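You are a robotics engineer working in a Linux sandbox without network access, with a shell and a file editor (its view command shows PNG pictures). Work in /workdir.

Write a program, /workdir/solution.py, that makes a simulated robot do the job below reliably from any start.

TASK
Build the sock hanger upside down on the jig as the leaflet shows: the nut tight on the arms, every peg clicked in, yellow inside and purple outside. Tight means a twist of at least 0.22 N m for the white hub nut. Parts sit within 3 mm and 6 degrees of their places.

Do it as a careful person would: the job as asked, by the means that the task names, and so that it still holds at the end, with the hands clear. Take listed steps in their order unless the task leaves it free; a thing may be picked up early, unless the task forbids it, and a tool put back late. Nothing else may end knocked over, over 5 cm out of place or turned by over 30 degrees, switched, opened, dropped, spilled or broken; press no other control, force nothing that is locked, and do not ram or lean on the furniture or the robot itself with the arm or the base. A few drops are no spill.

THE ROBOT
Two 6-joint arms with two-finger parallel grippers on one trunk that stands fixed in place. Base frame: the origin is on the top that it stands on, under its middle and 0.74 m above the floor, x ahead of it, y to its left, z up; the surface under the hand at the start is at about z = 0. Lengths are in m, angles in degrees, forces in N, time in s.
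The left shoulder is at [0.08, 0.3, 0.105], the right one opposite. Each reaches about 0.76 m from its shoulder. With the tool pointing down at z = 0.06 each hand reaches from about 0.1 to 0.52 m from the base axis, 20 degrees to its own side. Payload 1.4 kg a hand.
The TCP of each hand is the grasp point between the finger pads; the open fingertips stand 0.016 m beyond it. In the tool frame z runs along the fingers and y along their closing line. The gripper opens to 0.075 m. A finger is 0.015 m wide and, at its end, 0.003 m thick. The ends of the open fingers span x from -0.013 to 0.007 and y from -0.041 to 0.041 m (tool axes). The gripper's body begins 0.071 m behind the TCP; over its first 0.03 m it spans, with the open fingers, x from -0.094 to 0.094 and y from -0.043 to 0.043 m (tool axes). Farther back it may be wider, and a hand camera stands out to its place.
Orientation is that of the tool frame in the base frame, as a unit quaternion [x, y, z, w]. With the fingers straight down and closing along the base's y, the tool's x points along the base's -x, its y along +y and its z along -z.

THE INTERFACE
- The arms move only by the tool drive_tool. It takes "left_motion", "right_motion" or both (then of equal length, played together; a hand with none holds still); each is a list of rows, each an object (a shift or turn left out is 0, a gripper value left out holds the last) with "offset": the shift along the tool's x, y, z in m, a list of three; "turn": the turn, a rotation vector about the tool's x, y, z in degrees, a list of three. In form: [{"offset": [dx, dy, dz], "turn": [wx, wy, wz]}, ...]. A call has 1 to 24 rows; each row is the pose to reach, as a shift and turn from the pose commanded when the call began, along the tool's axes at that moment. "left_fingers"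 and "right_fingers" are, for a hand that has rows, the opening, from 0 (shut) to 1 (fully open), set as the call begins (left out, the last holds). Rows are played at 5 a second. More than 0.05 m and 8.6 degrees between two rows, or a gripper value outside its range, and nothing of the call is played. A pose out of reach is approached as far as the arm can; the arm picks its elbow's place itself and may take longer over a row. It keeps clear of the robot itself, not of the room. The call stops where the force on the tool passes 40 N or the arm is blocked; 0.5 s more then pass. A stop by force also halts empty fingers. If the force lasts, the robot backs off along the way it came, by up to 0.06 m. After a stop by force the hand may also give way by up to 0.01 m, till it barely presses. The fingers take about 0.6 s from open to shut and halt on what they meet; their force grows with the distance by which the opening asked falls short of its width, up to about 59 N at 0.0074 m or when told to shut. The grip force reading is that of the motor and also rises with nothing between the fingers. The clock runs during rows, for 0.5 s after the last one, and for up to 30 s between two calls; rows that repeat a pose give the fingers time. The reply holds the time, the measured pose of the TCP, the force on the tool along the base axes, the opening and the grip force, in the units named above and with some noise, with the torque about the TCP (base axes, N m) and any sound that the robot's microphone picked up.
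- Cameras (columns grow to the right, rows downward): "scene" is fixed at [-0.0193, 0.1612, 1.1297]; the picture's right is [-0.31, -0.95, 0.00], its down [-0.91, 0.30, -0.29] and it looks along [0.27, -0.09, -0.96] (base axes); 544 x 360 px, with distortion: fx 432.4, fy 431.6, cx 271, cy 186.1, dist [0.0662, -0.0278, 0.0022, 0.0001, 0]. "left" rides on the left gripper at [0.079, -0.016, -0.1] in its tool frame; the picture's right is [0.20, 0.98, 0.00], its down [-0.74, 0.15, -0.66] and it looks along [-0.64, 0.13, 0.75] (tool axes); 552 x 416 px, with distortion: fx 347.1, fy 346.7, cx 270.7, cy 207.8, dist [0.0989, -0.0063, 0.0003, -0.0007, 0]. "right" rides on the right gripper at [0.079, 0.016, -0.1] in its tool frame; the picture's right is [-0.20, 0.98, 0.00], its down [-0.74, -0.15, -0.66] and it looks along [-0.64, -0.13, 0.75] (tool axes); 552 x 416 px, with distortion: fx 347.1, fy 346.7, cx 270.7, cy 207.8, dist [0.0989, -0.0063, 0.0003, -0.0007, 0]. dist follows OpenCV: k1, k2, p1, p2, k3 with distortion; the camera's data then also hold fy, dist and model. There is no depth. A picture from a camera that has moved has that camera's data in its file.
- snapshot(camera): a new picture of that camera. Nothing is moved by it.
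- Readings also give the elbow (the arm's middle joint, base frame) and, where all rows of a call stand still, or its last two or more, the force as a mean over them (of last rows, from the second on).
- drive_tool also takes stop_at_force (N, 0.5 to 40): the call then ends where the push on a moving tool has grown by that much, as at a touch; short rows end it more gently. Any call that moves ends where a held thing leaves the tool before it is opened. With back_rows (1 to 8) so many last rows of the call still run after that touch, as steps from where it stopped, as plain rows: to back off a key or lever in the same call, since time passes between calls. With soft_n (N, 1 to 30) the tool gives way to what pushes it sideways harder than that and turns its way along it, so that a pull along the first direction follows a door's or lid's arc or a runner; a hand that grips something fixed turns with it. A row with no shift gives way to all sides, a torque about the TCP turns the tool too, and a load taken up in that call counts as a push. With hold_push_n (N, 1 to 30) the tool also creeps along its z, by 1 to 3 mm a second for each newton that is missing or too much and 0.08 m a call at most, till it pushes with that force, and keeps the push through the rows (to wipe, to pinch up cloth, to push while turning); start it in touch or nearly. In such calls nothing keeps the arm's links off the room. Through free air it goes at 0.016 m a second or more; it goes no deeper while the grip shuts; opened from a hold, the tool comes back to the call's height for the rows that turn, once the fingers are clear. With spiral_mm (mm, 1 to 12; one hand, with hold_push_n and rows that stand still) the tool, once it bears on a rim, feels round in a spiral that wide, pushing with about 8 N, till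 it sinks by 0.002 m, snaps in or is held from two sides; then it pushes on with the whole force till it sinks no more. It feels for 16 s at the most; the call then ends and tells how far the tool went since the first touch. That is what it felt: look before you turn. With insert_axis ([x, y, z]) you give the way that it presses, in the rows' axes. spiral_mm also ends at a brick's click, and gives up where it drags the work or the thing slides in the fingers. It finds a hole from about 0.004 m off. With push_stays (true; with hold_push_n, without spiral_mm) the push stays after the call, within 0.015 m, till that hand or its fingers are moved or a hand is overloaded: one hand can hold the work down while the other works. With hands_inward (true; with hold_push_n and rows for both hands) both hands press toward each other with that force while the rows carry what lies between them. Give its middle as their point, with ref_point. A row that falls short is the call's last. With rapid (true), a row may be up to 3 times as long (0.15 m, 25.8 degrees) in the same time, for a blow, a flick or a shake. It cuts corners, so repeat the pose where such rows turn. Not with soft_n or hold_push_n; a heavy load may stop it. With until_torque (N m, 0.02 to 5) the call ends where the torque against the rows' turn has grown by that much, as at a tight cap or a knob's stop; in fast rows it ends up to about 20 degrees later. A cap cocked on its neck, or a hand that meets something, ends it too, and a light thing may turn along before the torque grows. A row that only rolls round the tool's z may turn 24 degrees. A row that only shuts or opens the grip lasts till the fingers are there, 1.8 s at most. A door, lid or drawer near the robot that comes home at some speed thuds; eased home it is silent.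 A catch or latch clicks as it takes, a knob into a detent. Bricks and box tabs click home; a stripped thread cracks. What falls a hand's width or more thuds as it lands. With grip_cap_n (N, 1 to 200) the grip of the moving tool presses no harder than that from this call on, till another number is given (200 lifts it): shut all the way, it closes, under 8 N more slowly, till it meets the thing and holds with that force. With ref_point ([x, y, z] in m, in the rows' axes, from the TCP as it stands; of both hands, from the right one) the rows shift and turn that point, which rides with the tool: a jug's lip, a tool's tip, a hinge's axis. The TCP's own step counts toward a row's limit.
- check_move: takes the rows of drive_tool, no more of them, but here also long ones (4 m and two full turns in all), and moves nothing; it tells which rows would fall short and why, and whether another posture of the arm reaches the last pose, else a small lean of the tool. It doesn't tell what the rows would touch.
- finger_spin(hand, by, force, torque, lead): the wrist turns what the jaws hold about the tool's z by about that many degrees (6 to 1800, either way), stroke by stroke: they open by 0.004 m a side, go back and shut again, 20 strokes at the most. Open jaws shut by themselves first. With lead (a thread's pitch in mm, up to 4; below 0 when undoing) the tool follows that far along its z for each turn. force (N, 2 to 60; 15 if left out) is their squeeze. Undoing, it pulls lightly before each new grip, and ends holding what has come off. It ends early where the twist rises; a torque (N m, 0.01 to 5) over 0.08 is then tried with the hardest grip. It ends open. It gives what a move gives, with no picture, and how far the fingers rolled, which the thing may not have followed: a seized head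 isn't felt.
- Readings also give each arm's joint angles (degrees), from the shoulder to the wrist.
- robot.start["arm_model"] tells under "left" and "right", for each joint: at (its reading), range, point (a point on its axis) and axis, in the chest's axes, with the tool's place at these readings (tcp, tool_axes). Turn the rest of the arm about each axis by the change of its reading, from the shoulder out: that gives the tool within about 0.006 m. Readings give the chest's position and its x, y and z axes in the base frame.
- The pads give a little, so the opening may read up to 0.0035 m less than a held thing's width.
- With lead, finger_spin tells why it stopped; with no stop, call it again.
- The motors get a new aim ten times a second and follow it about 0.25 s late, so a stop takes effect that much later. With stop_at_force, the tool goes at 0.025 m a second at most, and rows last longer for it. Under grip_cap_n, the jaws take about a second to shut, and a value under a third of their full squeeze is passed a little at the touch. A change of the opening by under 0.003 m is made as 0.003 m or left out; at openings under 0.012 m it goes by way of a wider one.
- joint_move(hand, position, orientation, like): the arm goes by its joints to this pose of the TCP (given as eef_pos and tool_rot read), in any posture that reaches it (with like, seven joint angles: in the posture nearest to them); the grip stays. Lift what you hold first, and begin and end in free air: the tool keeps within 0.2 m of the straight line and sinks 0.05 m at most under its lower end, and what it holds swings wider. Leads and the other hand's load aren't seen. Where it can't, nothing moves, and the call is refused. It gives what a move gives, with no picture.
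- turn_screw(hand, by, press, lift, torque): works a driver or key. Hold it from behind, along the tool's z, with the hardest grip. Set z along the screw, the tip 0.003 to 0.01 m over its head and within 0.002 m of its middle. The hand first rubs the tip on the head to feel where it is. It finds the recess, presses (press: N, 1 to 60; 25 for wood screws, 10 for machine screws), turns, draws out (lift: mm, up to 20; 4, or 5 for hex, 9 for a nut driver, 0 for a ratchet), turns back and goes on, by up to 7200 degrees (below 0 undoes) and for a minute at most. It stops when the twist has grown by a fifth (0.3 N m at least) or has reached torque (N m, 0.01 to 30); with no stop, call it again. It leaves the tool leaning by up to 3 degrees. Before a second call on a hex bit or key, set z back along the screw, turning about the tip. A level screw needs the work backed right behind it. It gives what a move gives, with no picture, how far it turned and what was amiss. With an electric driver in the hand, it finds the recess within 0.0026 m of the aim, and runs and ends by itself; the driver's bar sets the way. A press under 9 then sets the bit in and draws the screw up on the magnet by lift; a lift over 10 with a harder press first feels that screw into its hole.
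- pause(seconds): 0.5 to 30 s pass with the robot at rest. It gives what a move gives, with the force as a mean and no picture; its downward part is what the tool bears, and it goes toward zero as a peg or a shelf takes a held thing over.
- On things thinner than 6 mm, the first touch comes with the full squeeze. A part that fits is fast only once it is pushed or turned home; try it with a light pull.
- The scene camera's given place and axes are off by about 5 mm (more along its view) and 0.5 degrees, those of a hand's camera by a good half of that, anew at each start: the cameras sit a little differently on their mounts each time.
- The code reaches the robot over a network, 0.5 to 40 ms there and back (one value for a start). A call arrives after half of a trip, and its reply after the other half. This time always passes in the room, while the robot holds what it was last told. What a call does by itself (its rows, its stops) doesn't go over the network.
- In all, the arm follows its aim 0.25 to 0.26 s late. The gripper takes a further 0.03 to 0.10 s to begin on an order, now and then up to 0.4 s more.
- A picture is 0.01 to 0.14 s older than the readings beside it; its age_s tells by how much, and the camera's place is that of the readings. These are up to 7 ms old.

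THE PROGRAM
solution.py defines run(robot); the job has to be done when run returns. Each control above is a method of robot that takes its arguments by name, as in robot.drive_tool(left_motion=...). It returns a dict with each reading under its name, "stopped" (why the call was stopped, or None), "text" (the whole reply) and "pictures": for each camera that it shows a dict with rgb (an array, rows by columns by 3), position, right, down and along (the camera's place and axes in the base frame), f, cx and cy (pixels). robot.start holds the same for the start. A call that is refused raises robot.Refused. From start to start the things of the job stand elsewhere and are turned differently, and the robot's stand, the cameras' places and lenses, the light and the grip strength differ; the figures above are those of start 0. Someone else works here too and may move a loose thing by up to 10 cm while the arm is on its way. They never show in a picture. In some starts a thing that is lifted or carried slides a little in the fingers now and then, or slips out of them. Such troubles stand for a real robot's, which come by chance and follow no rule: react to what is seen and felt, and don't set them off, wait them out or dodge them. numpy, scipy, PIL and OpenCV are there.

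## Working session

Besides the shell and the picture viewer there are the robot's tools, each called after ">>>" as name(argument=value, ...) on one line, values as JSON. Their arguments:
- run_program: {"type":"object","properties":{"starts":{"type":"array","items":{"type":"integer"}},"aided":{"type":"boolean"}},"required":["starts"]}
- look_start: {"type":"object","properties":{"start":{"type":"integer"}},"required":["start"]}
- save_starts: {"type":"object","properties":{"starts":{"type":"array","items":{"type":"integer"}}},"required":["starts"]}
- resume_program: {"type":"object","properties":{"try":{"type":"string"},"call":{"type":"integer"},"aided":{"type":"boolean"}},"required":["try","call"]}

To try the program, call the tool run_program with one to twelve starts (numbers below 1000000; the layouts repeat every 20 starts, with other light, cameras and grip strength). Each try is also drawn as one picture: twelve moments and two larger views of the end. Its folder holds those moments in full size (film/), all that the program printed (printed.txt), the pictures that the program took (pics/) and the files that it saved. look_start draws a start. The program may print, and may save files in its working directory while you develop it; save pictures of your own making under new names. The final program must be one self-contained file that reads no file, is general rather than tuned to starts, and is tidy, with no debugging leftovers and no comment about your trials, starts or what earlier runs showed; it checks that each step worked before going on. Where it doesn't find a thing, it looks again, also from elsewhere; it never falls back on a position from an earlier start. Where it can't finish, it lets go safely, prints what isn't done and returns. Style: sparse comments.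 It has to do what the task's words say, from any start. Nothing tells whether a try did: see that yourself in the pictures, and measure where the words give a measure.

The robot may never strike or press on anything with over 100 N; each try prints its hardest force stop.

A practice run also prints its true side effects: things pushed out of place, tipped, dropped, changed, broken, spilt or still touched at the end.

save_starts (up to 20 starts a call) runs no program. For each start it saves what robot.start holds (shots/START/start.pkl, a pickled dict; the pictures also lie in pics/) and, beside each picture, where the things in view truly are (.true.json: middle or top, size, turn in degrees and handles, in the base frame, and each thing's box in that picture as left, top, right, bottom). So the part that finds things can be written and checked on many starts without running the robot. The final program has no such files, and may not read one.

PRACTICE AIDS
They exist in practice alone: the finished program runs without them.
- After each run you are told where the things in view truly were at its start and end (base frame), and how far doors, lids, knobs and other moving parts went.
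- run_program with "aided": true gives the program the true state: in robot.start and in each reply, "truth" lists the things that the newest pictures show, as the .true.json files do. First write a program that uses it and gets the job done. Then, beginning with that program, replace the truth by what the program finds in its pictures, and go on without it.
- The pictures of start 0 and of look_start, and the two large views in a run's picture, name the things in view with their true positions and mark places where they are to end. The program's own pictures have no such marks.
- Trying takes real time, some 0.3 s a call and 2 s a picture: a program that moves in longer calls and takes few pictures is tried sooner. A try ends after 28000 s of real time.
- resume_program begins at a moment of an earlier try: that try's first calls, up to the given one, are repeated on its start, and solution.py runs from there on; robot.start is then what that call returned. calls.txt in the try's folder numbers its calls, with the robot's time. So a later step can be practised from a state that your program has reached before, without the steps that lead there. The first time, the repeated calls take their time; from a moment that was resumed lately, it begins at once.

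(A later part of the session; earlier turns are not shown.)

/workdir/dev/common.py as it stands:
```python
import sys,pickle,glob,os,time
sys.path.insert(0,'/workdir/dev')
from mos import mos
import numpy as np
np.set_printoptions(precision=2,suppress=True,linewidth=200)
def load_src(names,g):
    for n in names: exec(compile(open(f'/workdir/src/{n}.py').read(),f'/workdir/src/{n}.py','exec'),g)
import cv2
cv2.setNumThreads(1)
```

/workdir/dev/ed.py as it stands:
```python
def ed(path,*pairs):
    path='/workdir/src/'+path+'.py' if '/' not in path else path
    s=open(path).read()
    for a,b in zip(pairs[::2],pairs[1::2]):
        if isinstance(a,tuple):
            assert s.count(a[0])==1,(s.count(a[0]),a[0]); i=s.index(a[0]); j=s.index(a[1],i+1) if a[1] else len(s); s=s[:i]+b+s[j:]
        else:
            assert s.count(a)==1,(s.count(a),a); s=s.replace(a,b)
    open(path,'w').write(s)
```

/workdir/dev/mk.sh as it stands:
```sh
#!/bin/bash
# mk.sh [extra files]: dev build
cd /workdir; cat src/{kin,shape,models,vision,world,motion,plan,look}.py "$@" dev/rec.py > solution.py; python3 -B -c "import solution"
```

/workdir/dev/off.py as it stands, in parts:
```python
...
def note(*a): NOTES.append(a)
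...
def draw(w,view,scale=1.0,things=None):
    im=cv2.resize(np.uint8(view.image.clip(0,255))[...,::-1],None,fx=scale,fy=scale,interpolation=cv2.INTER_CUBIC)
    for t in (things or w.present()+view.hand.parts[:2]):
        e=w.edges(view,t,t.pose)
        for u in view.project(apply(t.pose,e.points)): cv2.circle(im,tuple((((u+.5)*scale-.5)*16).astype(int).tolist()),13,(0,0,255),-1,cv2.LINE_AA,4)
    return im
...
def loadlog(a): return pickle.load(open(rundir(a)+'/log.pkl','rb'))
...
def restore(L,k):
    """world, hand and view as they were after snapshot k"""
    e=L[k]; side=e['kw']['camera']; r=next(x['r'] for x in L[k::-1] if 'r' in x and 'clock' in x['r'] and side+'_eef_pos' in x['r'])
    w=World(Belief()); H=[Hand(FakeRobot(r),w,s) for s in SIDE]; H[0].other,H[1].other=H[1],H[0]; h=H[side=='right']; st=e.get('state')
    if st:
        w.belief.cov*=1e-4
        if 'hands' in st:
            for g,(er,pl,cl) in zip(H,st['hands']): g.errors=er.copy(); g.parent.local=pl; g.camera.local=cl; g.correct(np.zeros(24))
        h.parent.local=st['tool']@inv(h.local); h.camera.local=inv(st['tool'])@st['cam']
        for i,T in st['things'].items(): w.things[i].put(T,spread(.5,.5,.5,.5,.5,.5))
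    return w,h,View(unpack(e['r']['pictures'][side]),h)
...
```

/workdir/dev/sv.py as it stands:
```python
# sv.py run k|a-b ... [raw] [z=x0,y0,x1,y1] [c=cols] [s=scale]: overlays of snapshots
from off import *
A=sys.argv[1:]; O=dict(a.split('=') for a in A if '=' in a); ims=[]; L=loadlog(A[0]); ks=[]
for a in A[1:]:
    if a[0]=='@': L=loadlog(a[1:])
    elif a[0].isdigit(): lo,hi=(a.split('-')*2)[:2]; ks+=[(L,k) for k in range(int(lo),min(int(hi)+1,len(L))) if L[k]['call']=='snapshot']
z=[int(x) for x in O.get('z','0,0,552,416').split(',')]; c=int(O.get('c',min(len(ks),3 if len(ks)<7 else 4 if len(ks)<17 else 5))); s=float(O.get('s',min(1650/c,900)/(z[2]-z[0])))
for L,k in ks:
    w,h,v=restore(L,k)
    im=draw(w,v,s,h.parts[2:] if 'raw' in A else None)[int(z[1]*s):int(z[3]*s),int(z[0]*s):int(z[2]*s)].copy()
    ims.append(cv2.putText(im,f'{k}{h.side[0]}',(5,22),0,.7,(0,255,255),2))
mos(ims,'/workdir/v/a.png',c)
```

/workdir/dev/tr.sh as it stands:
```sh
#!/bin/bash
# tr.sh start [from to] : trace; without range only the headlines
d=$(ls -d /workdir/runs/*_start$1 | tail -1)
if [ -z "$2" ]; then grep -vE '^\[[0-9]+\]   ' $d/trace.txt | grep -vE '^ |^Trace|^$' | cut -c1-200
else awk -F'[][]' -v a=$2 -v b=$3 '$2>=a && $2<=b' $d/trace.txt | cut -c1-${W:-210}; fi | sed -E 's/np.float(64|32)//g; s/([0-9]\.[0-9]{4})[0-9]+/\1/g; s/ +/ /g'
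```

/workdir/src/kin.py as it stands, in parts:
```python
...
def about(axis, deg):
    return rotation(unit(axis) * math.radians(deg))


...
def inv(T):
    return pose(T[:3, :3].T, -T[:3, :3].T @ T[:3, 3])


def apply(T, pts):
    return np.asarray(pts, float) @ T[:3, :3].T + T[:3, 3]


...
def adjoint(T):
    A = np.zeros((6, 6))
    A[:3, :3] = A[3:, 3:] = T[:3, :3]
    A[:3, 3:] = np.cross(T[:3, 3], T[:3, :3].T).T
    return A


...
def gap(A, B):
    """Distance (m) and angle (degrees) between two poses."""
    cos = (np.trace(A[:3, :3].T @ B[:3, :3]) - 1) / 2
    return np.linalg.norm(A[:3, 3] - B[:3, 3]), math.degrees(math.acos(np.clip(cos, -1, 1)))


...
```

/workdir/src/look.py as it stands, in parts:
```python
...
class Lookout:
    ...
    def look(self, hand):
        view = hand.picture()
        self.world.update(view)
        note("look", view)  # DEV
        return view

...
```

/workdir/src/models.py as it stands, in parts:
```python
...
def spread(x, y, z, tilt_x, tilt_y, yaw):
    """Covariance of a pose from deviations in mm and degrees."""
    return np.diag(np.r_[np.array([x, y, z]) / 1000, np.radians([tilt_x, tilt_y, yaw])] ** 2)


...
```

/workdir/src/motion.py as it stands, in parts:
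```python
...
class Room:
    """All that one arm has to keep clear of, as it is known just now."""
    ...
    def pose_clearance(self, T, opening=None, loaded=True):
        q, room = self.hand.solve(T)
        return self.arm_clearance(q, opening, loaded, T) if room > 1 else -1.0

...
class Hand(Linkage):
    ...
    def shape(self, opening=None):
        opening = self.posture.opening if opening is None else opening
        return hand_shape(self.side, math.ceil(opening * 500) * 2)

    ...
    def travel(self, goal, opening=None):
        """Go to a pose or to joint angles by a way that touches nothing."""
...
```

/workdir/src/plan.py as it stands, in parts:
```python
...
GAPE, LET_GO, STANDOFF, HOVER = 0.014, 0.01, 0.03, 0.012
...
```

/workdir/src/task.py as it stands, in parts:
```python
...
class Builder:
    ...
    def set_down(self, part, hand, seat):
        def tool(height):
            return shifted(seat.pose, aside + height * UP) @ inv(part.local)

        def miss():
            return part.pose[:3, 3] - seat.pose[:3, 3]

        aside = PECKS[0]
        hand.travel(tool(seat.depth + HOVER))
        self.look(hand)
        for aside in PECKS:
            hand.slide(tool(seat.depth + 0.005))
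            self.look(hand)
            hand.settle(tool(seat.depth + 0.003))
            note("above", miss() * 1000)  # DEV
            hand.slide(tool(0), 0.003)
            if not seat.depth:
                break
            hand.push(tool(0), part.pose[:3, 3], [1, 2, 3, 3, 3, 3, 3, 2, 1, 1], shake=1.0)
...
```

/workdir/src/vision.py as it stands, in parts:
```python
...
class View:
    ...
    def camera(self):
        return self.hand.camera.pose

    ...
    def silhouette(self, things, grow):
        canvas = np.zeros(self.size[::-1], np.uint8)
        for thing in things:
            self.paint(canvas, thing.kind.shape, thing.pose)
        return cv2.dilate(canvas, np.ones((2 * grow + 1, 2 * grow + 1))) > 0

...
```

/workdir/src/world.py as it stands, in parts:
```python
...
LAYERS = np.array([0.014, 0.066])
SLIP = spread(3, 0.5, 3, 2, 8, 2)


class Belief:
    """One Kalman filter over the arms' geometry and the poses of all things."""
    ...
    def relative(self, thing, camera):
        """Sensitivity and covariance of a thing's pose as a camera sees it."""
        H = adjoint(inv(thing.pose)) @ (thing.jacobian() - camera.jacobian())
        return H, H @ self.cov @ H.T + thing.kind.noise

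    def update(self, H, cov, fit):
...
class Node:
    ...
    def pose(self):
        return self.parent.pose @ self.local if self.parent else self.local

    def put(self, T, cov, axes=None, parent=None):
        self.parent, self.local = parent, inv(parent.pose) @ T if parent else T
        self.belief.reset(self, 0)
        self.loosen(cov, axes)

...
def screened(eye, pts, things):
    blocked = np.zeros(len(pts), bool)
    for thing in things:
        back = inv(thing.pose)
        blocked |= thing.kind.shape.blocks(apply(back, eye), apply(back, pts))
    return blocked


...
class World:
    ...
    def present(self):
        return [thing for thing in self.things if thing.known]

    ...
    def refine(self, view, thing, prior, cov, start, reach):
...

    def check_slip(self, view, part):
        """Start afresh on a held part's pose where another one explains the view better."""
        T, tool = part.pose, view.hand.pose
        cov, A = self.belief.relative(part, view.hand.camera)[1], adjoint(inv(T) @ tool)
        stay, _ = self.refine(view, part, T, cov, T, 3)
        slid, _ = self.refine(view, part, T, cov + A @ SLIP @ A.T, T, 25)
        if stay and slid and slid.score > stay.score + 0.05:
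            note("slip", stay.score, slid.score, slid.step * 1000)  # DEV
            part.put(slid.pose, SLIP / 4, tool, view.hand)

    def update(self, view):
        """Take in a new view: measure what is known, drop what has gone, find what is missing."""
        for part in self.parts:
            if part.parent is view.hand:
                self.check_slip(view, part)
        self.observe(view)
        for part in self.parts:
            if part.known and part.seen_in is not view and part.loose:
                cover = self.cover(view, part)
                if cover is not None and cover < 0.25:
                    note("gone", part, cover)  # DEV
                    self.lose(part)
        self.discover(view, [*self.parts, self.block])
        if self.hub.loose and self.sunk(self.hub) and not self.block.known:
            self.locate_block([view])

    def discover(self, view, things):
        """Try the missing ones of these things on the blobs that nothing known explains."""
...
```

View /workdir/v/a.png

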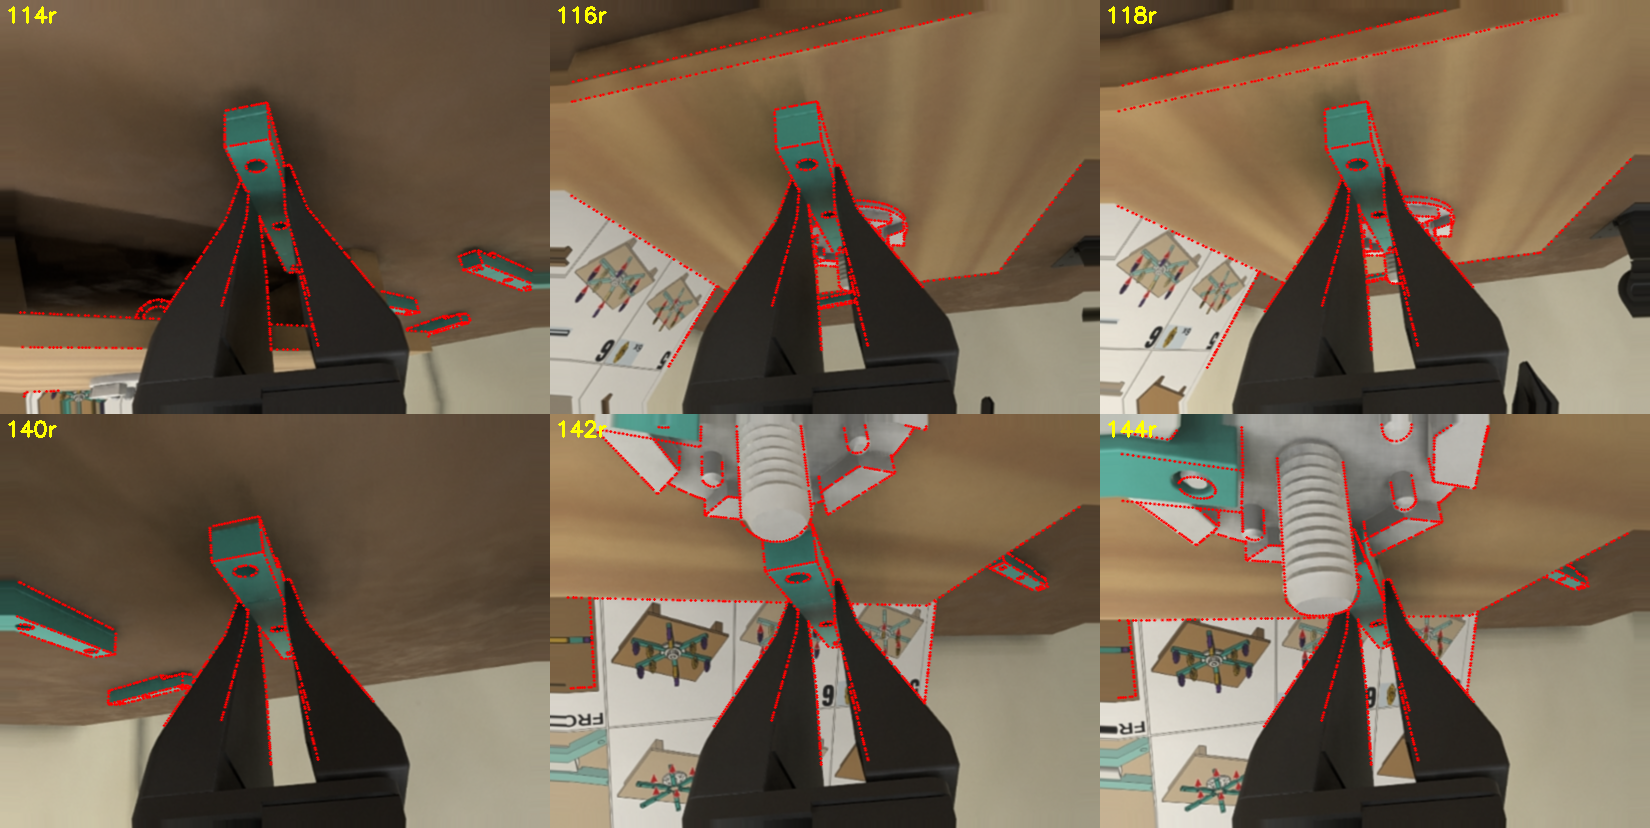

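```bash
cd /workdir/dev; python3 - <<'E'
from ed import ed
ed('world',('    def check_slip','    def update(self, view)'),'''    def check_slip(self, view, part):
        """Start afresh on a held part's pose where another one explains the view better."""
        T, tool = part.pose, view.hand.pose
        cov, A = self.belief.relative(part, view.hand.camera)[1], adjoint(inv(T) @ tool)
        stay, _ = self.refine(view, part, T, cov, T, 3)
        if stay is None or self.obscured(view.hand, tool) > 0.3:
            return
        best = stay._replace(score=stay.score + 0.06)
        for slip in SLIPS:
            start = tool @ slip @ part.local
            fit, _ = self.refine(view, part, start, cov + A @ SLIP @ A.T, start, 20)
            if fit and fit.score > best.score and fit.count > 0.6 * stay.count:
                best = fit
            if best.score > 1.1 * part.kind.score:
                break
        if best.pose is not stay.pose and best.score > 0.85 * part.kind.score:
            note("slip", stay.score, best.score, gap(best.pose, T))  # DEV
            part.put(best.pose, SLIP / 4, tool, view.hand)

    def obscured(self, hand, tool):
        """Share of a hand's load that other things would hide from its camera."""
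        pts = apply(tool @ hand.load.local, hand.load.kind.shape.probes[::3])
        eye = (tool @ hand.camera.local)[:3, 3]
        others = [thing for thing in self.present() if thing is not hand.load]
        return np.average(screened(eye, pts, others), weights=np.square(pts - eye).sum(1) ** -2)

''',
'SLIP = spread(3, 0.5, 3, 2, 8, 2)\n','''SLIP = spread(3, 0.5, 3, 2, 8, 2)
SLIPS = [pose(about((0, 1, 0), turn), (x, 0, z)) for turn in (0, 15, -15, 35, -35)
         for x in (0, 0.008, -0.008) for z in (0, 0.008)]
''')
ed('task','''        hand.travel(tool(seat.depth + HOVER))
        self.look(hand)
''','''        room = Room(hand)
        hover = min((tool(seat.depth + HOVER * k) for k in range(1, 7)), key=lambda T: (
            self.world.obscured(hand, T) + 3 * T[2, 3] + (room.pose_clearance(T) < 0.002)))
        hand.travel(hover)
        self.look(hand)
''')
E
./mk.sh src/task.py
```

```text
(no output)
```

>>> run_program(starts=[2,3,5], aided=true)

```text
start 2: the program ran to its end; ended at 1022 s after 586 calls; force stops 0; side effects: dryer peg yellow is still touched; picture: runs/017_start2/film.png
truly, at the start (base frame, m): hanger hub middle [0.495, -0.245, 0.056], turned -90.0 degrees; hanger arm middle [0.245, 0.248, 0.008], turned 80.0 degrees; hanger arm middle [0.215, 0.014, 0.008], turned -140.0 degrees; hanger arm middle [0.438, 0.224, 0.008], turned 135.0 degrees; hanger arm middle [0.353, 0.213, 0.008], turned 80.0 degrees; hanger arm middle [0.443, 0.415, 0.008], turned 16.0 degrees; hanger arm middle [0.573, 0.316, 0.008], turned -111.0 degrees; white hub nut middle [0.459, -0.44, 0.011], turned 70.0 degrees; yellow hanger peg middle [0.277, -0.24, 0.037], turned -90.0 degrees; yellow hanger peg middle [0.325,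 -0.29, 0.037], turned -90.0 degrees; yellow hanger peg middle [0.277, -0.34, 0.037], turned -90.0 degrees; yellow hanger peg middle [0.325, -0.39, 0.037], turned -90.0 degrees; yellow hanger peg middle [0.373, -0.29, 0.037], turned -90.0 degrees; yellow hanger peg middle [0.373, -0.34, 0.037], turned -90.0 degrees; purple hanger peg middle [0.277, -0.29, 0.037], turned -90.0 degrees; purple hanger peg middle [0.277, -0.39, 0.037], turned -90.0 degrees
truly, at the end (base frame, m): hanger hub middle [0.389, 0.001, 0.062], turned -90.0 degrees; hanger arm middle [0.456, 0.039, 0.078], turned 30.0 degrees; hanger arm middle [0.389, -0.077, 0.078], turned -91.0 degrees; hanger arm middle [0.324, 0.039, 0.078], turned 150.0 degrees; hanger arm middle [0.39, 0.077, 0.078], turned 90.0 degrees; hanger arm middle [0.455, -0.041, 0.078], turned -34.0 degrees; hanger arm middle [0.323, -0.038, 0.078], turned -150.0 degrees; white hub nut middle [0.389, 0.001, 0.098], turned 84.0 degrees; yellow hanger peg middle [0.277, -0.24, 0.037], turned -90.0 degrees; yellow hanger peg middle [0.325, -0.29, 0.037], turned -90.0 degrees; yellow hanger peg middle [0.277, -0.34, 0.037], turned -90.0 degrees; yellow hanger peg middle [0.325, -0.39, 0.037], turned -90.0 degrees; yellow hanger peg middle [0.373, -0.29, 0.037], turned -90.0 degrees; yellow hanger peg middle [0.319, 0.038, 0.128], turned -29.0 degrees; purple hanger peg middle [0.277, -0.29, 0.037], turned -90.0 degrees; purple hanger peg middle [0.277, -0.39, 0.037], turned -90.0 degrees
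EXC Setback('the yellow peg does not go in') ['fill', 'install', 'set_down']
cpu 71

start 3: the program ran to its end; ended at 768 s after 405 calls; force stops 0; side effects: dryer peg yellow is still touched; picture: runs/017_start3/film.png
truly, at the start (base frame, m): hanger hub middle [0.495, -0.095, 0.056], turned -90.0 degrees; hanger arm middle [0.602, 0.422, 0.008], turned 100.0 degrees; hanger arm middle [0.372, 0.479, 0.008], turned 73.0 degrees; hanger arm middle [0.28, 0.554, 0.008], turned -77.0 degrees; hanger arm middle [0.516, 0.435, 0.008], turned -131.0 degrees; hanger arm middle [0.211, 0.313, 0.008], turned 118.0 degrees; hanger arm middle [0.47, 0.337, 0.008], turned -163.0 degrees; white hub nut middle [0.142, -0.176, 0.011], turned -77.0 degrees; yellow hanger peg middle [0.277, -0.09, 0.037], turned -90.0 degrees; yellow hanger peg middle [0.325, -0.14, 0.037], turned -90.0 degrees; yellow hanger peg middle [0.277, -0.19, 0.037], turned -90.0 degrees; yellow hanger peg middle [0.325, -0.24, 0.037], turned -90.0 degrees; yellow hanger peg middle [0.373, -0.19, 0.037], turned -90.0 degrees; purple hanger peg middle [0.277, -0.14, 0.037], turned -90.0 degrees; purple hanger peg middle [0.277, -0.24, 0.037], turned -90.0 degrees; purple hanger peg middle [0.325, -0.19, 0.037], turned -90.0 degrees
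truly, at the end (base frame, m): hanger hub middle [0.391, 0.149, 0.062], turned -90.0 degrees; hanger arm middle [0.456, 0.111, 0.078], turned -30.0 degrees; hanger arm middle [0.458, 0.187, 0.078], turned 29.0 degrees; hanger arm middle [0.39, 0.225, 0.078], turned 90.0 degrees; hanger arm middle [0.325, 0.188, 0.078], turned 149.0 degrees; hanger arm middle [0.39, 0.072, 0.078], turned -92.0 degrees; hanger arm middle [0.324, 0.111, 0.078], turned -151.0 degrees; white hub nut middle [0.391, 0.149, 0.097], turned 112.0 degrees; yellow hanger peg middle [0.461, 0.188, 0.112], turned 30.0 degrees; yellow hanger peg middle [0.325, -0.24, 0.037], turned -90.0 degrees; purple hanger peg middle [0.277, -0.14, 0.037], turned -90.0 degrees; purple hanger peg middle [0.277, -0.24, 0.037], turned -90.0 degrees; purple hanger peg middle [0.325, -0.19, 0.037], turned -90.0 degrees; leaflet middle [0.702, 0.095, 0.133], turned -91.0 degrees
EXC Setback("the yellow peg can't be reached") ['build', 'fill', 'install']
cpu 58

start 5: the program ran to its end; ended at 298 s after 153 calls; force stops 0; side effects: dryer arm is still touched; picture: runs/017_start5/film.png
truly, at the start (base frame, m): hanger hub middle [0.395, -0.145, 0.056], turned -90.0 degrees; hanger arm middle [0.134, 0.287, 0.008], turned -96.0 degrees; hanger arm middle [0.105, 0.43, 0.008], turned 164.0 degrees; hanger arm middle [0.456, 0.228, 0.008], turned 80.0 degrees; hanger arm middle [0.492, 0.422, 0.008], turned -166.0 degrees; hanger arm middle [0.39, 0.458, 0.008], turned -94.0 degrees; white hub nut middle [0.439, -0.283, 0.011], turned 136.0 degrees; yellow hanger peg middle [0.225, -0.19, 0.037], turned -90.0 degrees; yellow hanger peg middle [0.177, -0.24, 0.037], turned -90.0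 degrees; yellow hanger peg middle [0.225, -0.29, 0.037], turned -90.0 degrees; yellow hanger peg middle [0.273, -0.19, 0.037], turned -90.0 degrees; yellow hanger peg middle [0.273, -0.24, 0.037], turned -90.0 degrees; purple hanger peg middle [0.177, -0.19, 0.037], turned -90.0 degrees; purple hanger peg middle [0.177, -0.29, 0.037], turned -90.0 degrees; purple hanger peg middle [0.225, -0.14, 0.037], turned -90.0 degrees; purple hanger peg middle [0.225, -0.24, 0.037], turned -90.0 degrees
truly, at the end (base frame, m): hanger hub middle [0.29, 0.1, 0.062], turned -90.0 degrees; hanger arm middle [0.212, 0.484, 0.161], turned -126.0 degrees; hanger arm middle [0.105, 0.43, 0.008], turned 164.0 degrees; hanger arm middle [0.456, 0.228, 0.008], turned 80.0 degrees; hanger arm middle [0.262, 0.397, 0.008], turned -163.0 degrees; hanger arm middle [0.492, 0.422, 0.008], turned -166.0 degrees; hanger arm middle [0.39, 0.458, 0.008], turned -94.0 degrees; white hub nut middle [0.439, -0.283, 0.011], turned 136.0 degrees; yellow hanger peg middle [0.177, -0.14, 0.037], turned -90.0 degrees; yellow hanger peg middle [0.225, -0.19, 0.037], turned -90.0 degrees; yellow hanger peg middle [0.177, -0.24, 0.037], turned -90.0 degrees; yellow hanger peg middle [0.225, -0.29, 0.037], turned -90.0 degrees; yellow hanger peg middle [0.273, -0.19, 0.037], turned -90.0 degrees; yellow hanger peg middle [0.273, -0.24, 0.037], turned -90.0 degrees; purple hanger peg middle [0.177, -0.19, 0.037], turned -90.0 degrees; purple hanger peg middle [0.177, -0.29, 0.037], turned -90.0 degrees
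EXC Setback("the arm can't be reached") ['build', 'fill', 'install']
cpu 59
```

```bash
cd /workdir; dev/tr.sh 2 | grep -vE 'gripped|above' | cut -c1-150 | sed -n '8,200p'
```

```text
[100] seated hub [-0.28 0.67 1.14] 0.0773
[100] PICK arm [0.22 0.01 0.01] right cost 2.901 w 0.014 at [76. 0. 14.95] lean 20 20 to [ 0.39 -0.02 0.07] tilt 0 0 True cpu 41
[112] PUT arm [0.22 0.01 0.02] right cost 1.275 w 0.0132 at [76.77 -0.18 14.68] lean 20 20 to [ 0.39 -0.02 0.07] tilt 0 0 True cpu 41
[122] down [-0.03 -0.22 -1.01]
[125] seated arm [-0.62 0.5 -0.76] 0.4281
[125] PICK arm [0.25 0.25 0.01] right cost 2.306 w 0.014 at [40. 0. 15.67] lean 30 30 to [0.41 0.01 0.07] tilt 0 0 True cpu 43
[137] slip 0.3607 0.692 ((0.0008), 3.7967)
[137] PUT arm [0.25 0.25 0.01] right cost 1.624 w 0.013 at [38.6 0.14 17.69] lean 29 34 to [0.41 0.01 0.07] tilt 4 0 True cpu 44
[148] down [ 1.12 0.81 -1.42]
[151] seated arm [ 1.22 0.7 -1.48] 0.2965
[151] PICK arm [0.44 0.42 0.01] left cost 1.443 w 0.014 at [40. 0. 14.95] lean 20 20 to [ 0.41 -0.01 0.07] tilt 0 0 True cpu 46
[165] PUT arm [0.44 0.41 0.02] left cost 0.9555 w 0.0132 at [39.36 -0.17 14.68] lean 19 20 to [ 0.41 -0.01 0.07] tilt 0 0 True cpu 47
[167] slip 0.6586 0.749 ((0.0005), 1.8731)
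[176] down [ 1.15 -0.21 -0.99]
[179] seated arm [ 0.86 0.13 -0.94] 0.7717
[179] PICK arm [0.35 0.21 0.01] left cost 1.963 w 0.014 at [56. 0. 13.85] lean 10 10 to [0.39 0.02 0.07] tilt 0 0 True cpu 48
[191] PUT arm [0.35 0.21 0.02] left cost 0.8259 w 0.0134 at [56.71 0.15 13.45] lean 10 10 to [0.39 0.02 0.07] tilt 1 0 True cpu 49
[199] slip 0.7869 0.9143 ((0.0001), 0.1736)
[199] down [-0.6 0.38 -0.59]
[202] seated arm [-0.4 0.25 -0.53] 0.2573
[202] PICK arm [0.57 0.32 0.01] left cost 2.503 w 0.014 at [56. 0. 12.77] lean 10 10 to [ 0.37 -0.01 0.07] tilt 0 0 True cpu 50
[214] PUT arm [0.57 0.32 0.02] left cost 1.53 w 0.0134 at [57.8 -0.05 11.1 ] lean 10 10 to [ 0.37 -0.01 0.07] tilt 1 0 True cpu 51
[222] down [-0.92 -0.02 0.23]
[225] seated arm [-0.93 -0.01 0.49] 0.3758
[225] PICK arm [0.44 0.22 0.01] left cost 1.462 w 0.014 at [56. 0. 13.85] lean 10 10 to [0.37 0.01 0.07] tilt 0 0 True cpu 52
[237] PUT arm [0.44 0.22 0.02] left cost 0.5287 w 0.0134 at [55.8 0.23 13.65] lean 9 10 to [0.37 0.01 0.07] tilt 1 0 True cpu 53
[247] slip 0.7954 0.8992 ((0.0002), 0.3099)
[247] down [-0.75 -0.07 -0.09]
[250] seated arm [-0.73 -0.1 -0.08] 0.0455
[250] PICK nut [ 0.46 -0.44 0.01] right cost 1.451 w 0.0344 at [ 0. 0. 18.95] lean 20 20 to [ 0.39 -0. 0.11] tilt 0 0 True cpu 55
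[263] PUT nut [ 0.46 -0.44 0.02] right cost 0.988 w 0.0335 at [ 0.22 -0.11 18.38] lean 20 20 to [ 0.39 -0. 0.11] tilt 1 0 True cpu 56
[274] down [ -1.14 -1.13 -10.52]
[276] SETBACK out of reach ['install', 'set_down', 'release', 'slide', 'trace', 'joints_for']
[276] MARK
[287] stroke 140 [0.0, -0.08, 0.07] [-0.07 0.38 25.83]
[294] stroke 140 [0.09, -0.04, 0.11] [-0.06 0.3 25.02]
[301] stroke 140 [-0.03, -0.08, 0.1] [-0.21 0.29 24.19]
[308] stroke 140 [0.04, -0.04, 0.07] [-0.14 0.3 23.5 ]
[315] stroke 140 [0.0, -0.14, 0.1] [-0.19 0.26 22.65]
[322] stroke 140 [-0.02, -0.11, 0.07] [-0.24 0.2 21.93]
[329] stroke 140 [-0.11, -0.05, 0.08] [-0.19 0.18 21.21]
[336] stroke 140 [-0.02, -0.05, 0.08] [-0.07 0.28 20.4 ]
[343] stroke 140 [0.02, -0.06, 0.09] [-0.14 0.27 19.58]
[350] stroke 140 [0.02, 0.03, 0.07] [-0.17 0.22 19.08]
[357] stroke 140 [0.07, 0.04, 0.09] [-0.04 0.35 18.08]
[364] stroke 140 [-0.03, -0.12, 0.09] [-0.02 0.37 17.37]
[371] stroke 140 [0.08, 0.05, 0.08] [-0.11 0.27 16.45]
[371] PICK yellow peg [ 0.37 -0.34 0.04] right cost 2.329 w 0.0145 at [ 0. 0. 34.] lean 20 21 to [ 0.46 -0.04 0.09] tilt 0 1 True cpu 61
[383] PUT yellow peg [ 0.37 -0.34 0.06] right cost 1.391 w 0.0153 at [ 0.11 0.41 33.47] lean 20 21 to [ 0.46 -0.04 0.09] tilt 0 1 True cpu 62
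[391] down [0.26 0.23 6.23]
[400] down [-0.1 0.15 6.3 ]
[409] down [ 0.75 -0.69 8.87]
[416] down [0.11 2.52 8.82]
[423] down [-1.02 -0.38 5.84]
[433] down [ 1.56 -1.43 8.8 ]
[440] down [-1.2 2.21 9.03]
[447] down [0.54 0.01 6.27]
[449] SETBACK the yellow peg does not go in ['install', 'set_down']
[449] PUT yellow peg [ 0.46 -0.04 0.13] right cost 2.94 w 0.0153 at [ 0.05 0.55 33.47] lean 22 21 to [0.32 0.04 0.08] tilt 1 1 True cpu 66
[457] down [1.02 0.43 6.45]
[464] down [-0.22 -0.1 6.51]
[474] down [ 0.95 -1.44 9.49]
[481] down [0.79 2.07 9.4 ]
[488] down [-2.38 0.38 9.52]
[498] down [ 1.54 -2.01 9.47]
[505] down [-1.68 2.47 9.33]
[512] down [-0.59 -2.4 9.4 ]
[514] SETBACK the yellow peg does not go in ['install', 'set_down']
[514] PUT yellow peg [0.32 0.04 0.13] right cost 4.939 w 0.0153 at [ 0.06 0.49 33.43] lean 21 21 to [0.32 0.04 0.08] tilt 1 1 True cpu 69
[522] down [-0.12 0.23 6.48]
[532] down [0.27 0.2 6.49]
[542] down [ 0.92 -1.26 9.55]
[549] down [0.4 0.75 6.66]
[559] down [-3.3 0.34 9.42]
[566] down [ 1.67 -1.46 9.83]
[576] down [-0.27 2.36 9.77]
[584] down [-1.34 -2.39 9.78]
[586] SETBACK the yellow peg does not go in ['install', 'set_down']
[586] Traceback (most recent call last):
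<run_path>.Setback: the yellow peg does not go in
```

View /workdir/runs/017_start2/film.png

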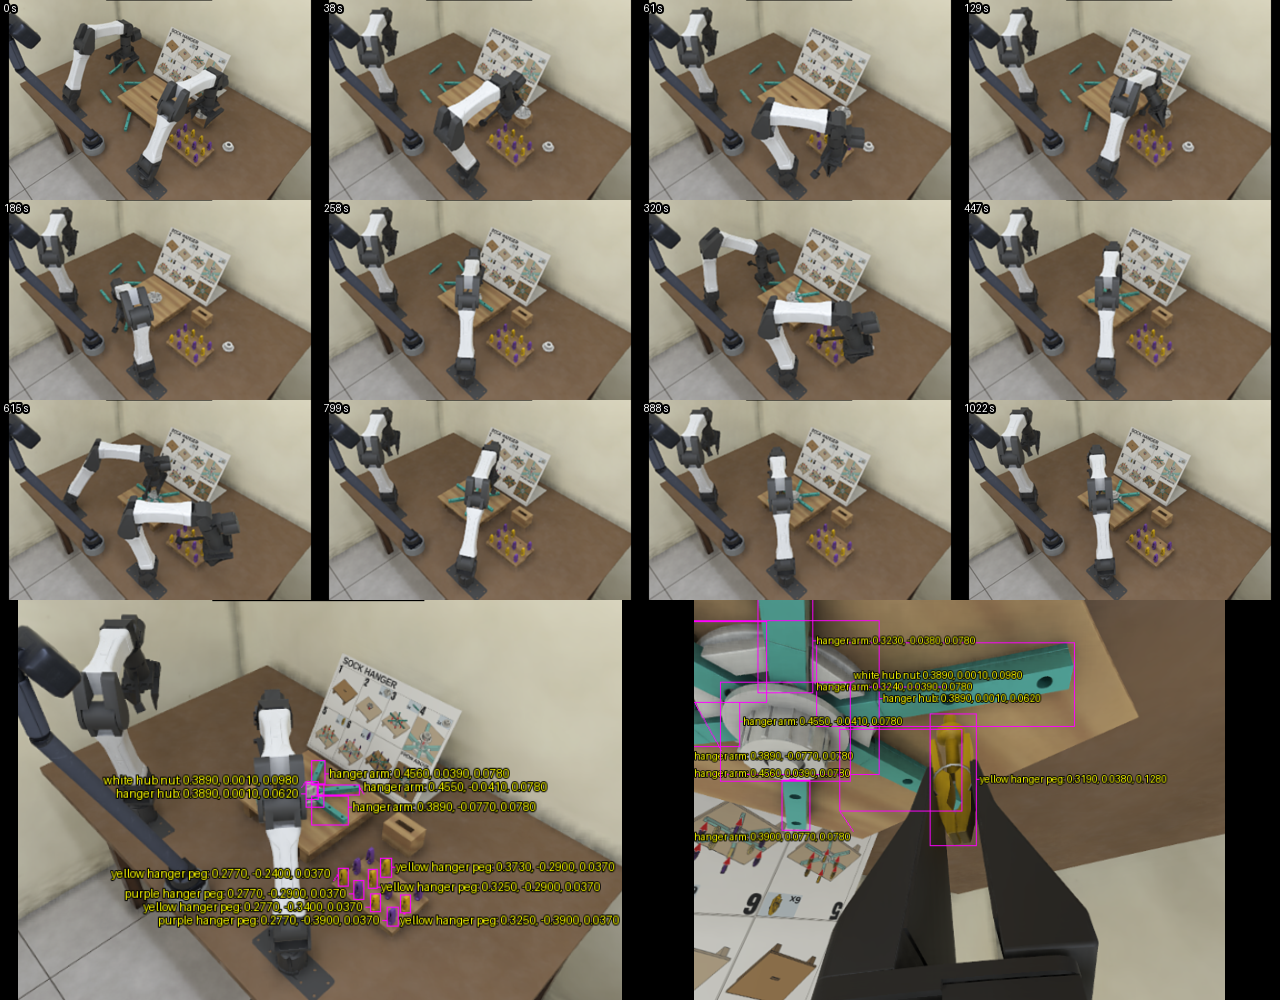

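```bash
cd /workdir
dev/tr.sh 3 | grep -vE 'gripped|above|stroke|arm' | cut -c1-170 | tail -n +12; echo; dev/tr.sh 5 | tail -n +8| cut -c1-170
```

```text
[180] down [ 0.57 0.96 -0.38]
[206] down [-0.18 -0.01 0.5 ]
[221] slip 0.7091 0.842 ((0.0026), 1.2902)
[231] down [ 1.37 -1.15 -1.16]
[254] slip 0.7933 0.9042 ((0.0001), 0.4705)
[254] down [-0.45 -0.38 -0.01]
[257] PICK nut [ 0.14 -0.18 0.01] left cost 1.448 w 0.0344 at [ 0. 0. 18.95] lean 20 20 to [0.39 0.15 0.11] tilt 0 0 True cpu 48
[269] PUT nut [ 0.14 -0.18 0.02] left cost 0.8798 w 0.0312 at [ 0.01 0.02 17.5 ] lean 20 20 to [0.39 0.15 0.11] tilt 1 1 True cpu 49
[280] down [-1.71 0.5 -7.16]
[284] seated nut [ 0.48 0.4 -11.32] 80.04
[284] MARK
[386] PICK yellow peg [ 0.27 -0.19 0.04] left cost 2.987 w 0.0118 at [ 0. 0. 36.] lean 30 30 to [0.46 0.18 0.08] tilt 0 0 True cpu 54
[396] PUT yellow peg [ 0.27 -0.19 0.05] left cost 1.977 w 0.0109 at [ 0.56 0.2 34.26] lean 29 30 to [0.46 0.18 0.08] tilt 1 0 True cpu 56
[405] slip 0.3088 0.4271 ((0.0147), 37.7900)
[405] down [12.83 9.58 4.17]
[405] SETBACK out of reach ['install', 'set_down', 'click', 'push', 'joints_for']
[405] SETBACK the yellow peg can't be reached ['install']
[405] SETBACK the yellow peg can't be reached ['install']
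[405] Traceback (most recent call last):
<run_path>.Setback: the yellow peg can't be reached

[98] seated hub [ 0. -0.49 1.29] 0.0926
[98] search arm [0.48 0.29 0.01]
[102] search arm [0.16 0.42 0.01]
[104] search arm [0.39 0.4 0.01]
[106] search arm [0.45 0.4 0.01]
[108] search arm [0.46 0.24 0.01]
[110] search arm [0.13 0.42 0.01]
[113] PICK arm [0.13 0.29 0.01] left cost 9.001 w 0.0145 at [ 5. 0. 12.57] lean 30 30 to [0.02 0.15 0. ] tilt 0 0 False cpu 48
[123] gripped arm 0.0134 0.0145 ((0.0008), 0.2399)
[125] SETBACK the arm can't be reached ['install']
[125] search arm [0.48 0.29 0.01]
[128] search arm [0.16 0.42 0.01]
[131] search arm [0.39 0.4 0.01]
[133] search arm [0.45 0.4 0.01]
[135] search arm [0.46 0.24 0.01]
[137] search arm [0.13 0.42 0.01]
[140] slip 0.7386 0.8708 ((0.0012), 4.2955)
[140] SETBACK the arm can't be reached ['install']
[140] search arm [0.48 0.29 0.01]
[142] slip 0.6253 0.6948 ((0.0011), 4.3193)
[142] search arm [0.16 0.42 0.01]
[145] search arm [0.39 0.4 0.01]
[147] search arm [0.45 0.4 0.01]
[149] search arm [0.46 0.24 0.01]
[153] SETBACK the arm can't be reached ['install']
[153] Traceback (most recent call last):
<run_path>.Setback: the arm can't be reached
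```

```bash
cd /workdir/dev; python3 sv.py 3 396-405 @5 102 104 106 108 c=4; W=250 ./tr.sh 3 394 405;  ./tr.sh 5 | head -7; W=200 ./tr.sh 5 50 110 | grep -E 'found|gone' | tail -12
```

```text
[394] l 749.3 tcp [ 274.69 -186.27 54.09] lag [ 0.05 -0.68 1.62] F [-0.44, 1.22, 0.09] M [0.01, 0.03, -0.02] w 0.0112 52.9 
[394] gripped yellow peg 0.0112 0.0118 ((0.0016), 0.1955)
[395] l 751 tcp [ 274.56 -185.3 71.97] lag [ 1.06 -0.71 3.33] F [0.0, 0.5, 1.3] M [0.01, 0.0, -0.01] w 0.0109 52.1 
[396] look yel 59 s75 r7 x7|yel 41 s82 r4 x3|yel* 36 s48 r10 x8|yel* 36 s48 r10 x9 +4pegs
[396] PUT yellow peg [ 0.27 -0.19 0.05] left cost 1.977 w 0.0109 at [ 0.56 0.2 34.26] lean 29 30 to [0.46 0.18 0.08] tilt 1 0 True cpu 56
[397] l 756.9 tcp [457.99 181.62 142.21] lag [ 0.45 -0.32 2.11] F [1.9, -0.5, 0.6] M [0.04, 0.05, 0.03] w 0.0109 52.9 
[398] look arm 83 s40 r4 x4|yel* 36 s60 r10 x11|yel* 36 s60 r10 x11 +0pegs
[399] l 758.4 tcp [457.45 180.91 135.19] lag [0.74 0.23 2.28] F [-2.7, 2.1, -1.1] M [-0.01, 0.09, -0.02] w 0.0109 52.7 
[400] look arm 78 s27 r4 x18|arm 81 s42 r3 x20|yel* 33 s60 r10 x7|yel* 33 s60 r10 x7 +0pegs
[401] l 761.6 tcp [457.75 181.78 133.26] lag [ 0.55 -0.69 2.17] F [-0.7, 0.6, -0.9] M [0.0, 0.01, 0.02] w 0.0109 52.8 settle [ 0.54 -0.54 2.19]
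[402] l 764.4 tcp [458.27 181.47 134.85] lag [ 0.03 -0.24 0.59] F [-1.7, 0.4, -0.7] M [-0.03, 0.04, -0.02] w 0.0109 53.4 settle [ 0.02 -0.23 0.6 ]
[402] above [-0.04 0.29 11.9 ]
[403] l 765.9 tcp [458.92 180.98 129.41] lag [-1.17 -0.34 -6.57] F [0.7, -0.6, 4.6] M [-0.01, 0.1, -0.03] w 0.0109 53.1 
[404] l 768.5 tcp [458.82 181.83 127.95] lag [-3.1 -0.89 -8.72] F [-2.1, 0.2, 1.8] M [-0.02, 0.0, 0.03] w 0.0109 52.9 
[405] slip 0.3088 0.4271 ((0.0147), 37.7900)
[405] look arm 94 s26 r4 x16|arm 52 s43 r3 x15|yel* 41 s71 r19 x0|yel* 41 s71 r19 x0 +0pegs
[405] down [12.83 9.58 4.17]
[405] SETBACK out of reach ['install', 'set_down', 'click', 'push', 'joints_for']
[405] SETBACK the yellow peg can't be reached ['install']
[405] SETBACK the yellow peg can't be reached ['install']
[405] Traceback (most recent call last):
[50] tray 0.6908
[50] leaflet 12.82 6.305
[72] PICK hub [ 0.4 -0.15 0.06] right cost 2.19 w 0.0155 at [ 0. 0. 28.] lean 20 20 to [0.29 0.1 0.07] tilt 0 0 True cpu 41
[82] gripped hub 0.0143 0.0155 ((0.0003), 0.1695)
[84] PUT hub [ 0.39 -0.15 0.13] right cost 1.507 w 0.0143 at [ 0.22 -0.05 27.67] lean 20 20 to [0.29 0.1 0.07] tilt 0 0 True cpu 42
[92] above [ 0.03 -0.65 55.95]
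[95] down [-0.18 -0.22 1.22]
[50] found arm [0.39 0.46 0.01]
[50] found arm [0.5 0.42 0.01]
[50] found arm [0.14 0.29 0.01]
[50] found arm [0.27 0.4 0.01]
[50] found jig [0.29 0.1 0.04]
[50] found arm [0.39 0.46 0.01]
[50] found arm [0.5 0.42 0.01]
[50] found hub [ 0.4 -0.15 0.06]
[50] found arm [0.13 0.29 0.01]
[50] found arm [0.26 0.4 0.01]
[50] found nut [ 0.44 -0.28 0.01]
[61] found arm [0.1 0.43 0.01]
```

View /workdir/v/a.png

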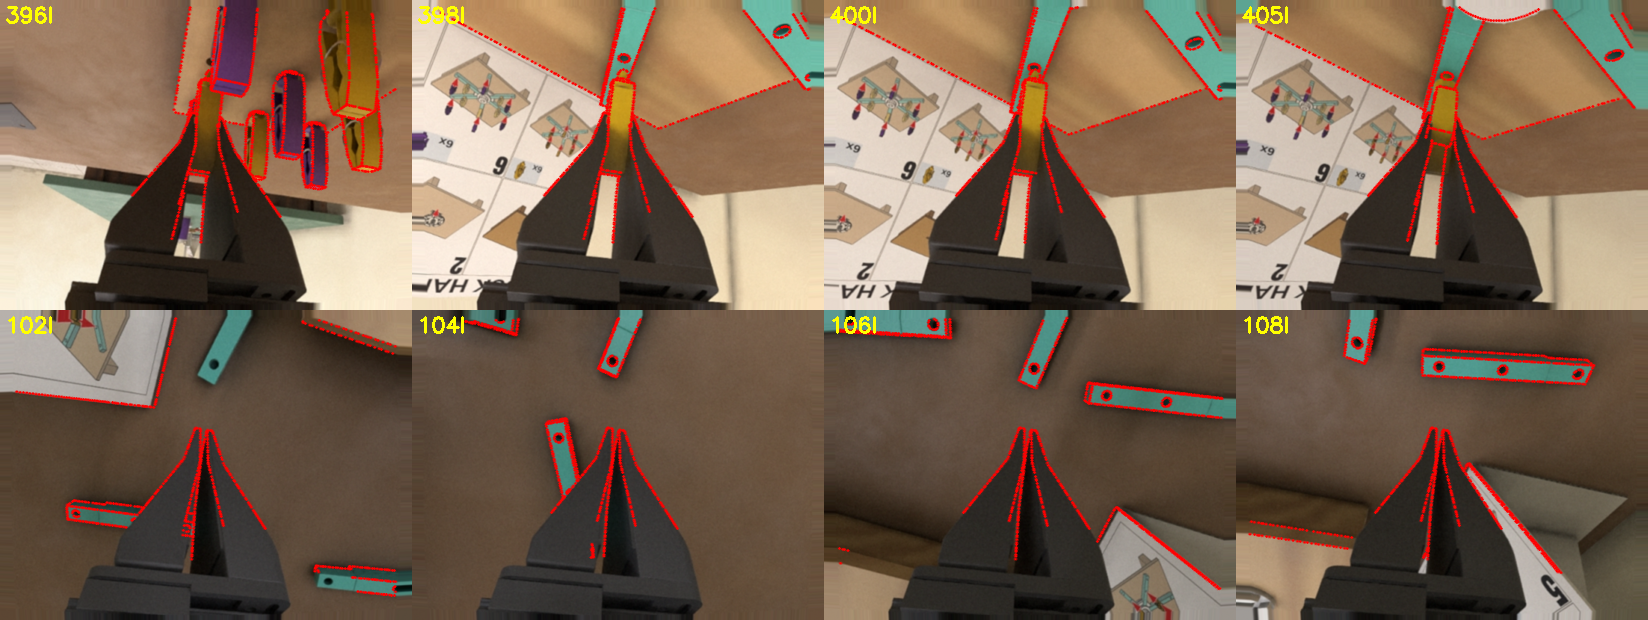

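```bash
cd /workdir/dev; cat > g2.py <<'E'
from off import *
ims=[]
for a,k,z in (('017:2',385,(230,80,350,260)),('017:2',375,(200,0,380,270)),('017:3',396,(380,0,552,258)),('017:3',398,(220,70,340,250))):
    L=loadlog(a)
    while L[k]['call']!='snapshot': k+=1
    w,h,v=restore(L,k); s=400/(z[2]-z[0])
    cut=lambda im: cv2.resize(im[int(z[1]*s):int(z[3]*s),int(z[0]*s):int(z[2]*s)],(400,600))
    ims.append(cut(draw(w,v,s)))
    m=np.dstack([v.colours['purple'],v.colours['yellow'],v.colours['yellow']])*255
    ims.append(cut(cv2.resize(np.uint8(m),None,fx=s,fy=s)))
    if k==398:
        grey=np.median(v.image[v.silhouette(h.parts,5)],axis=0); hsv=cv2.cvtColor(v.image/grey,cv2.COLOR_RGB2HSV); print(grey)
        for p in ((100,281),(120,281),(150,280),(180,280),(200,279),(220,279),(80,230),(120,400)): print(p,v.image[p],hsv[p])
mos(ims[::2]+ims[1::2],'/workdir/v/a.png',4)
E
python3 g2.py
```

```text
[60.29 52.39 44.23]
(100, 281) [177.   140.18  28.7 ] [53.18  0.78  2.94]
(120, 281) [199.64 156.37  31.11] [52.49  0.79  3.31]
(150, 280) [201.93 157.1   29.48] [52.17  0.8   3.35]
(180, 280) [142.26 106.64  26.69] [48.94  0.74  2.36]
(200, 279) [101.68  77.36  29.02] [47.79  0.61  1.69]
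(220, 279) [92.29 71.46 31.19] [47.89  0.54  1.53]
(80, 230) [161.   120.35  81.07] [33.28  0.31  2.67]
(120, 400) [182.84 137.02  92.29] [33.55  0.31  3.03]
```

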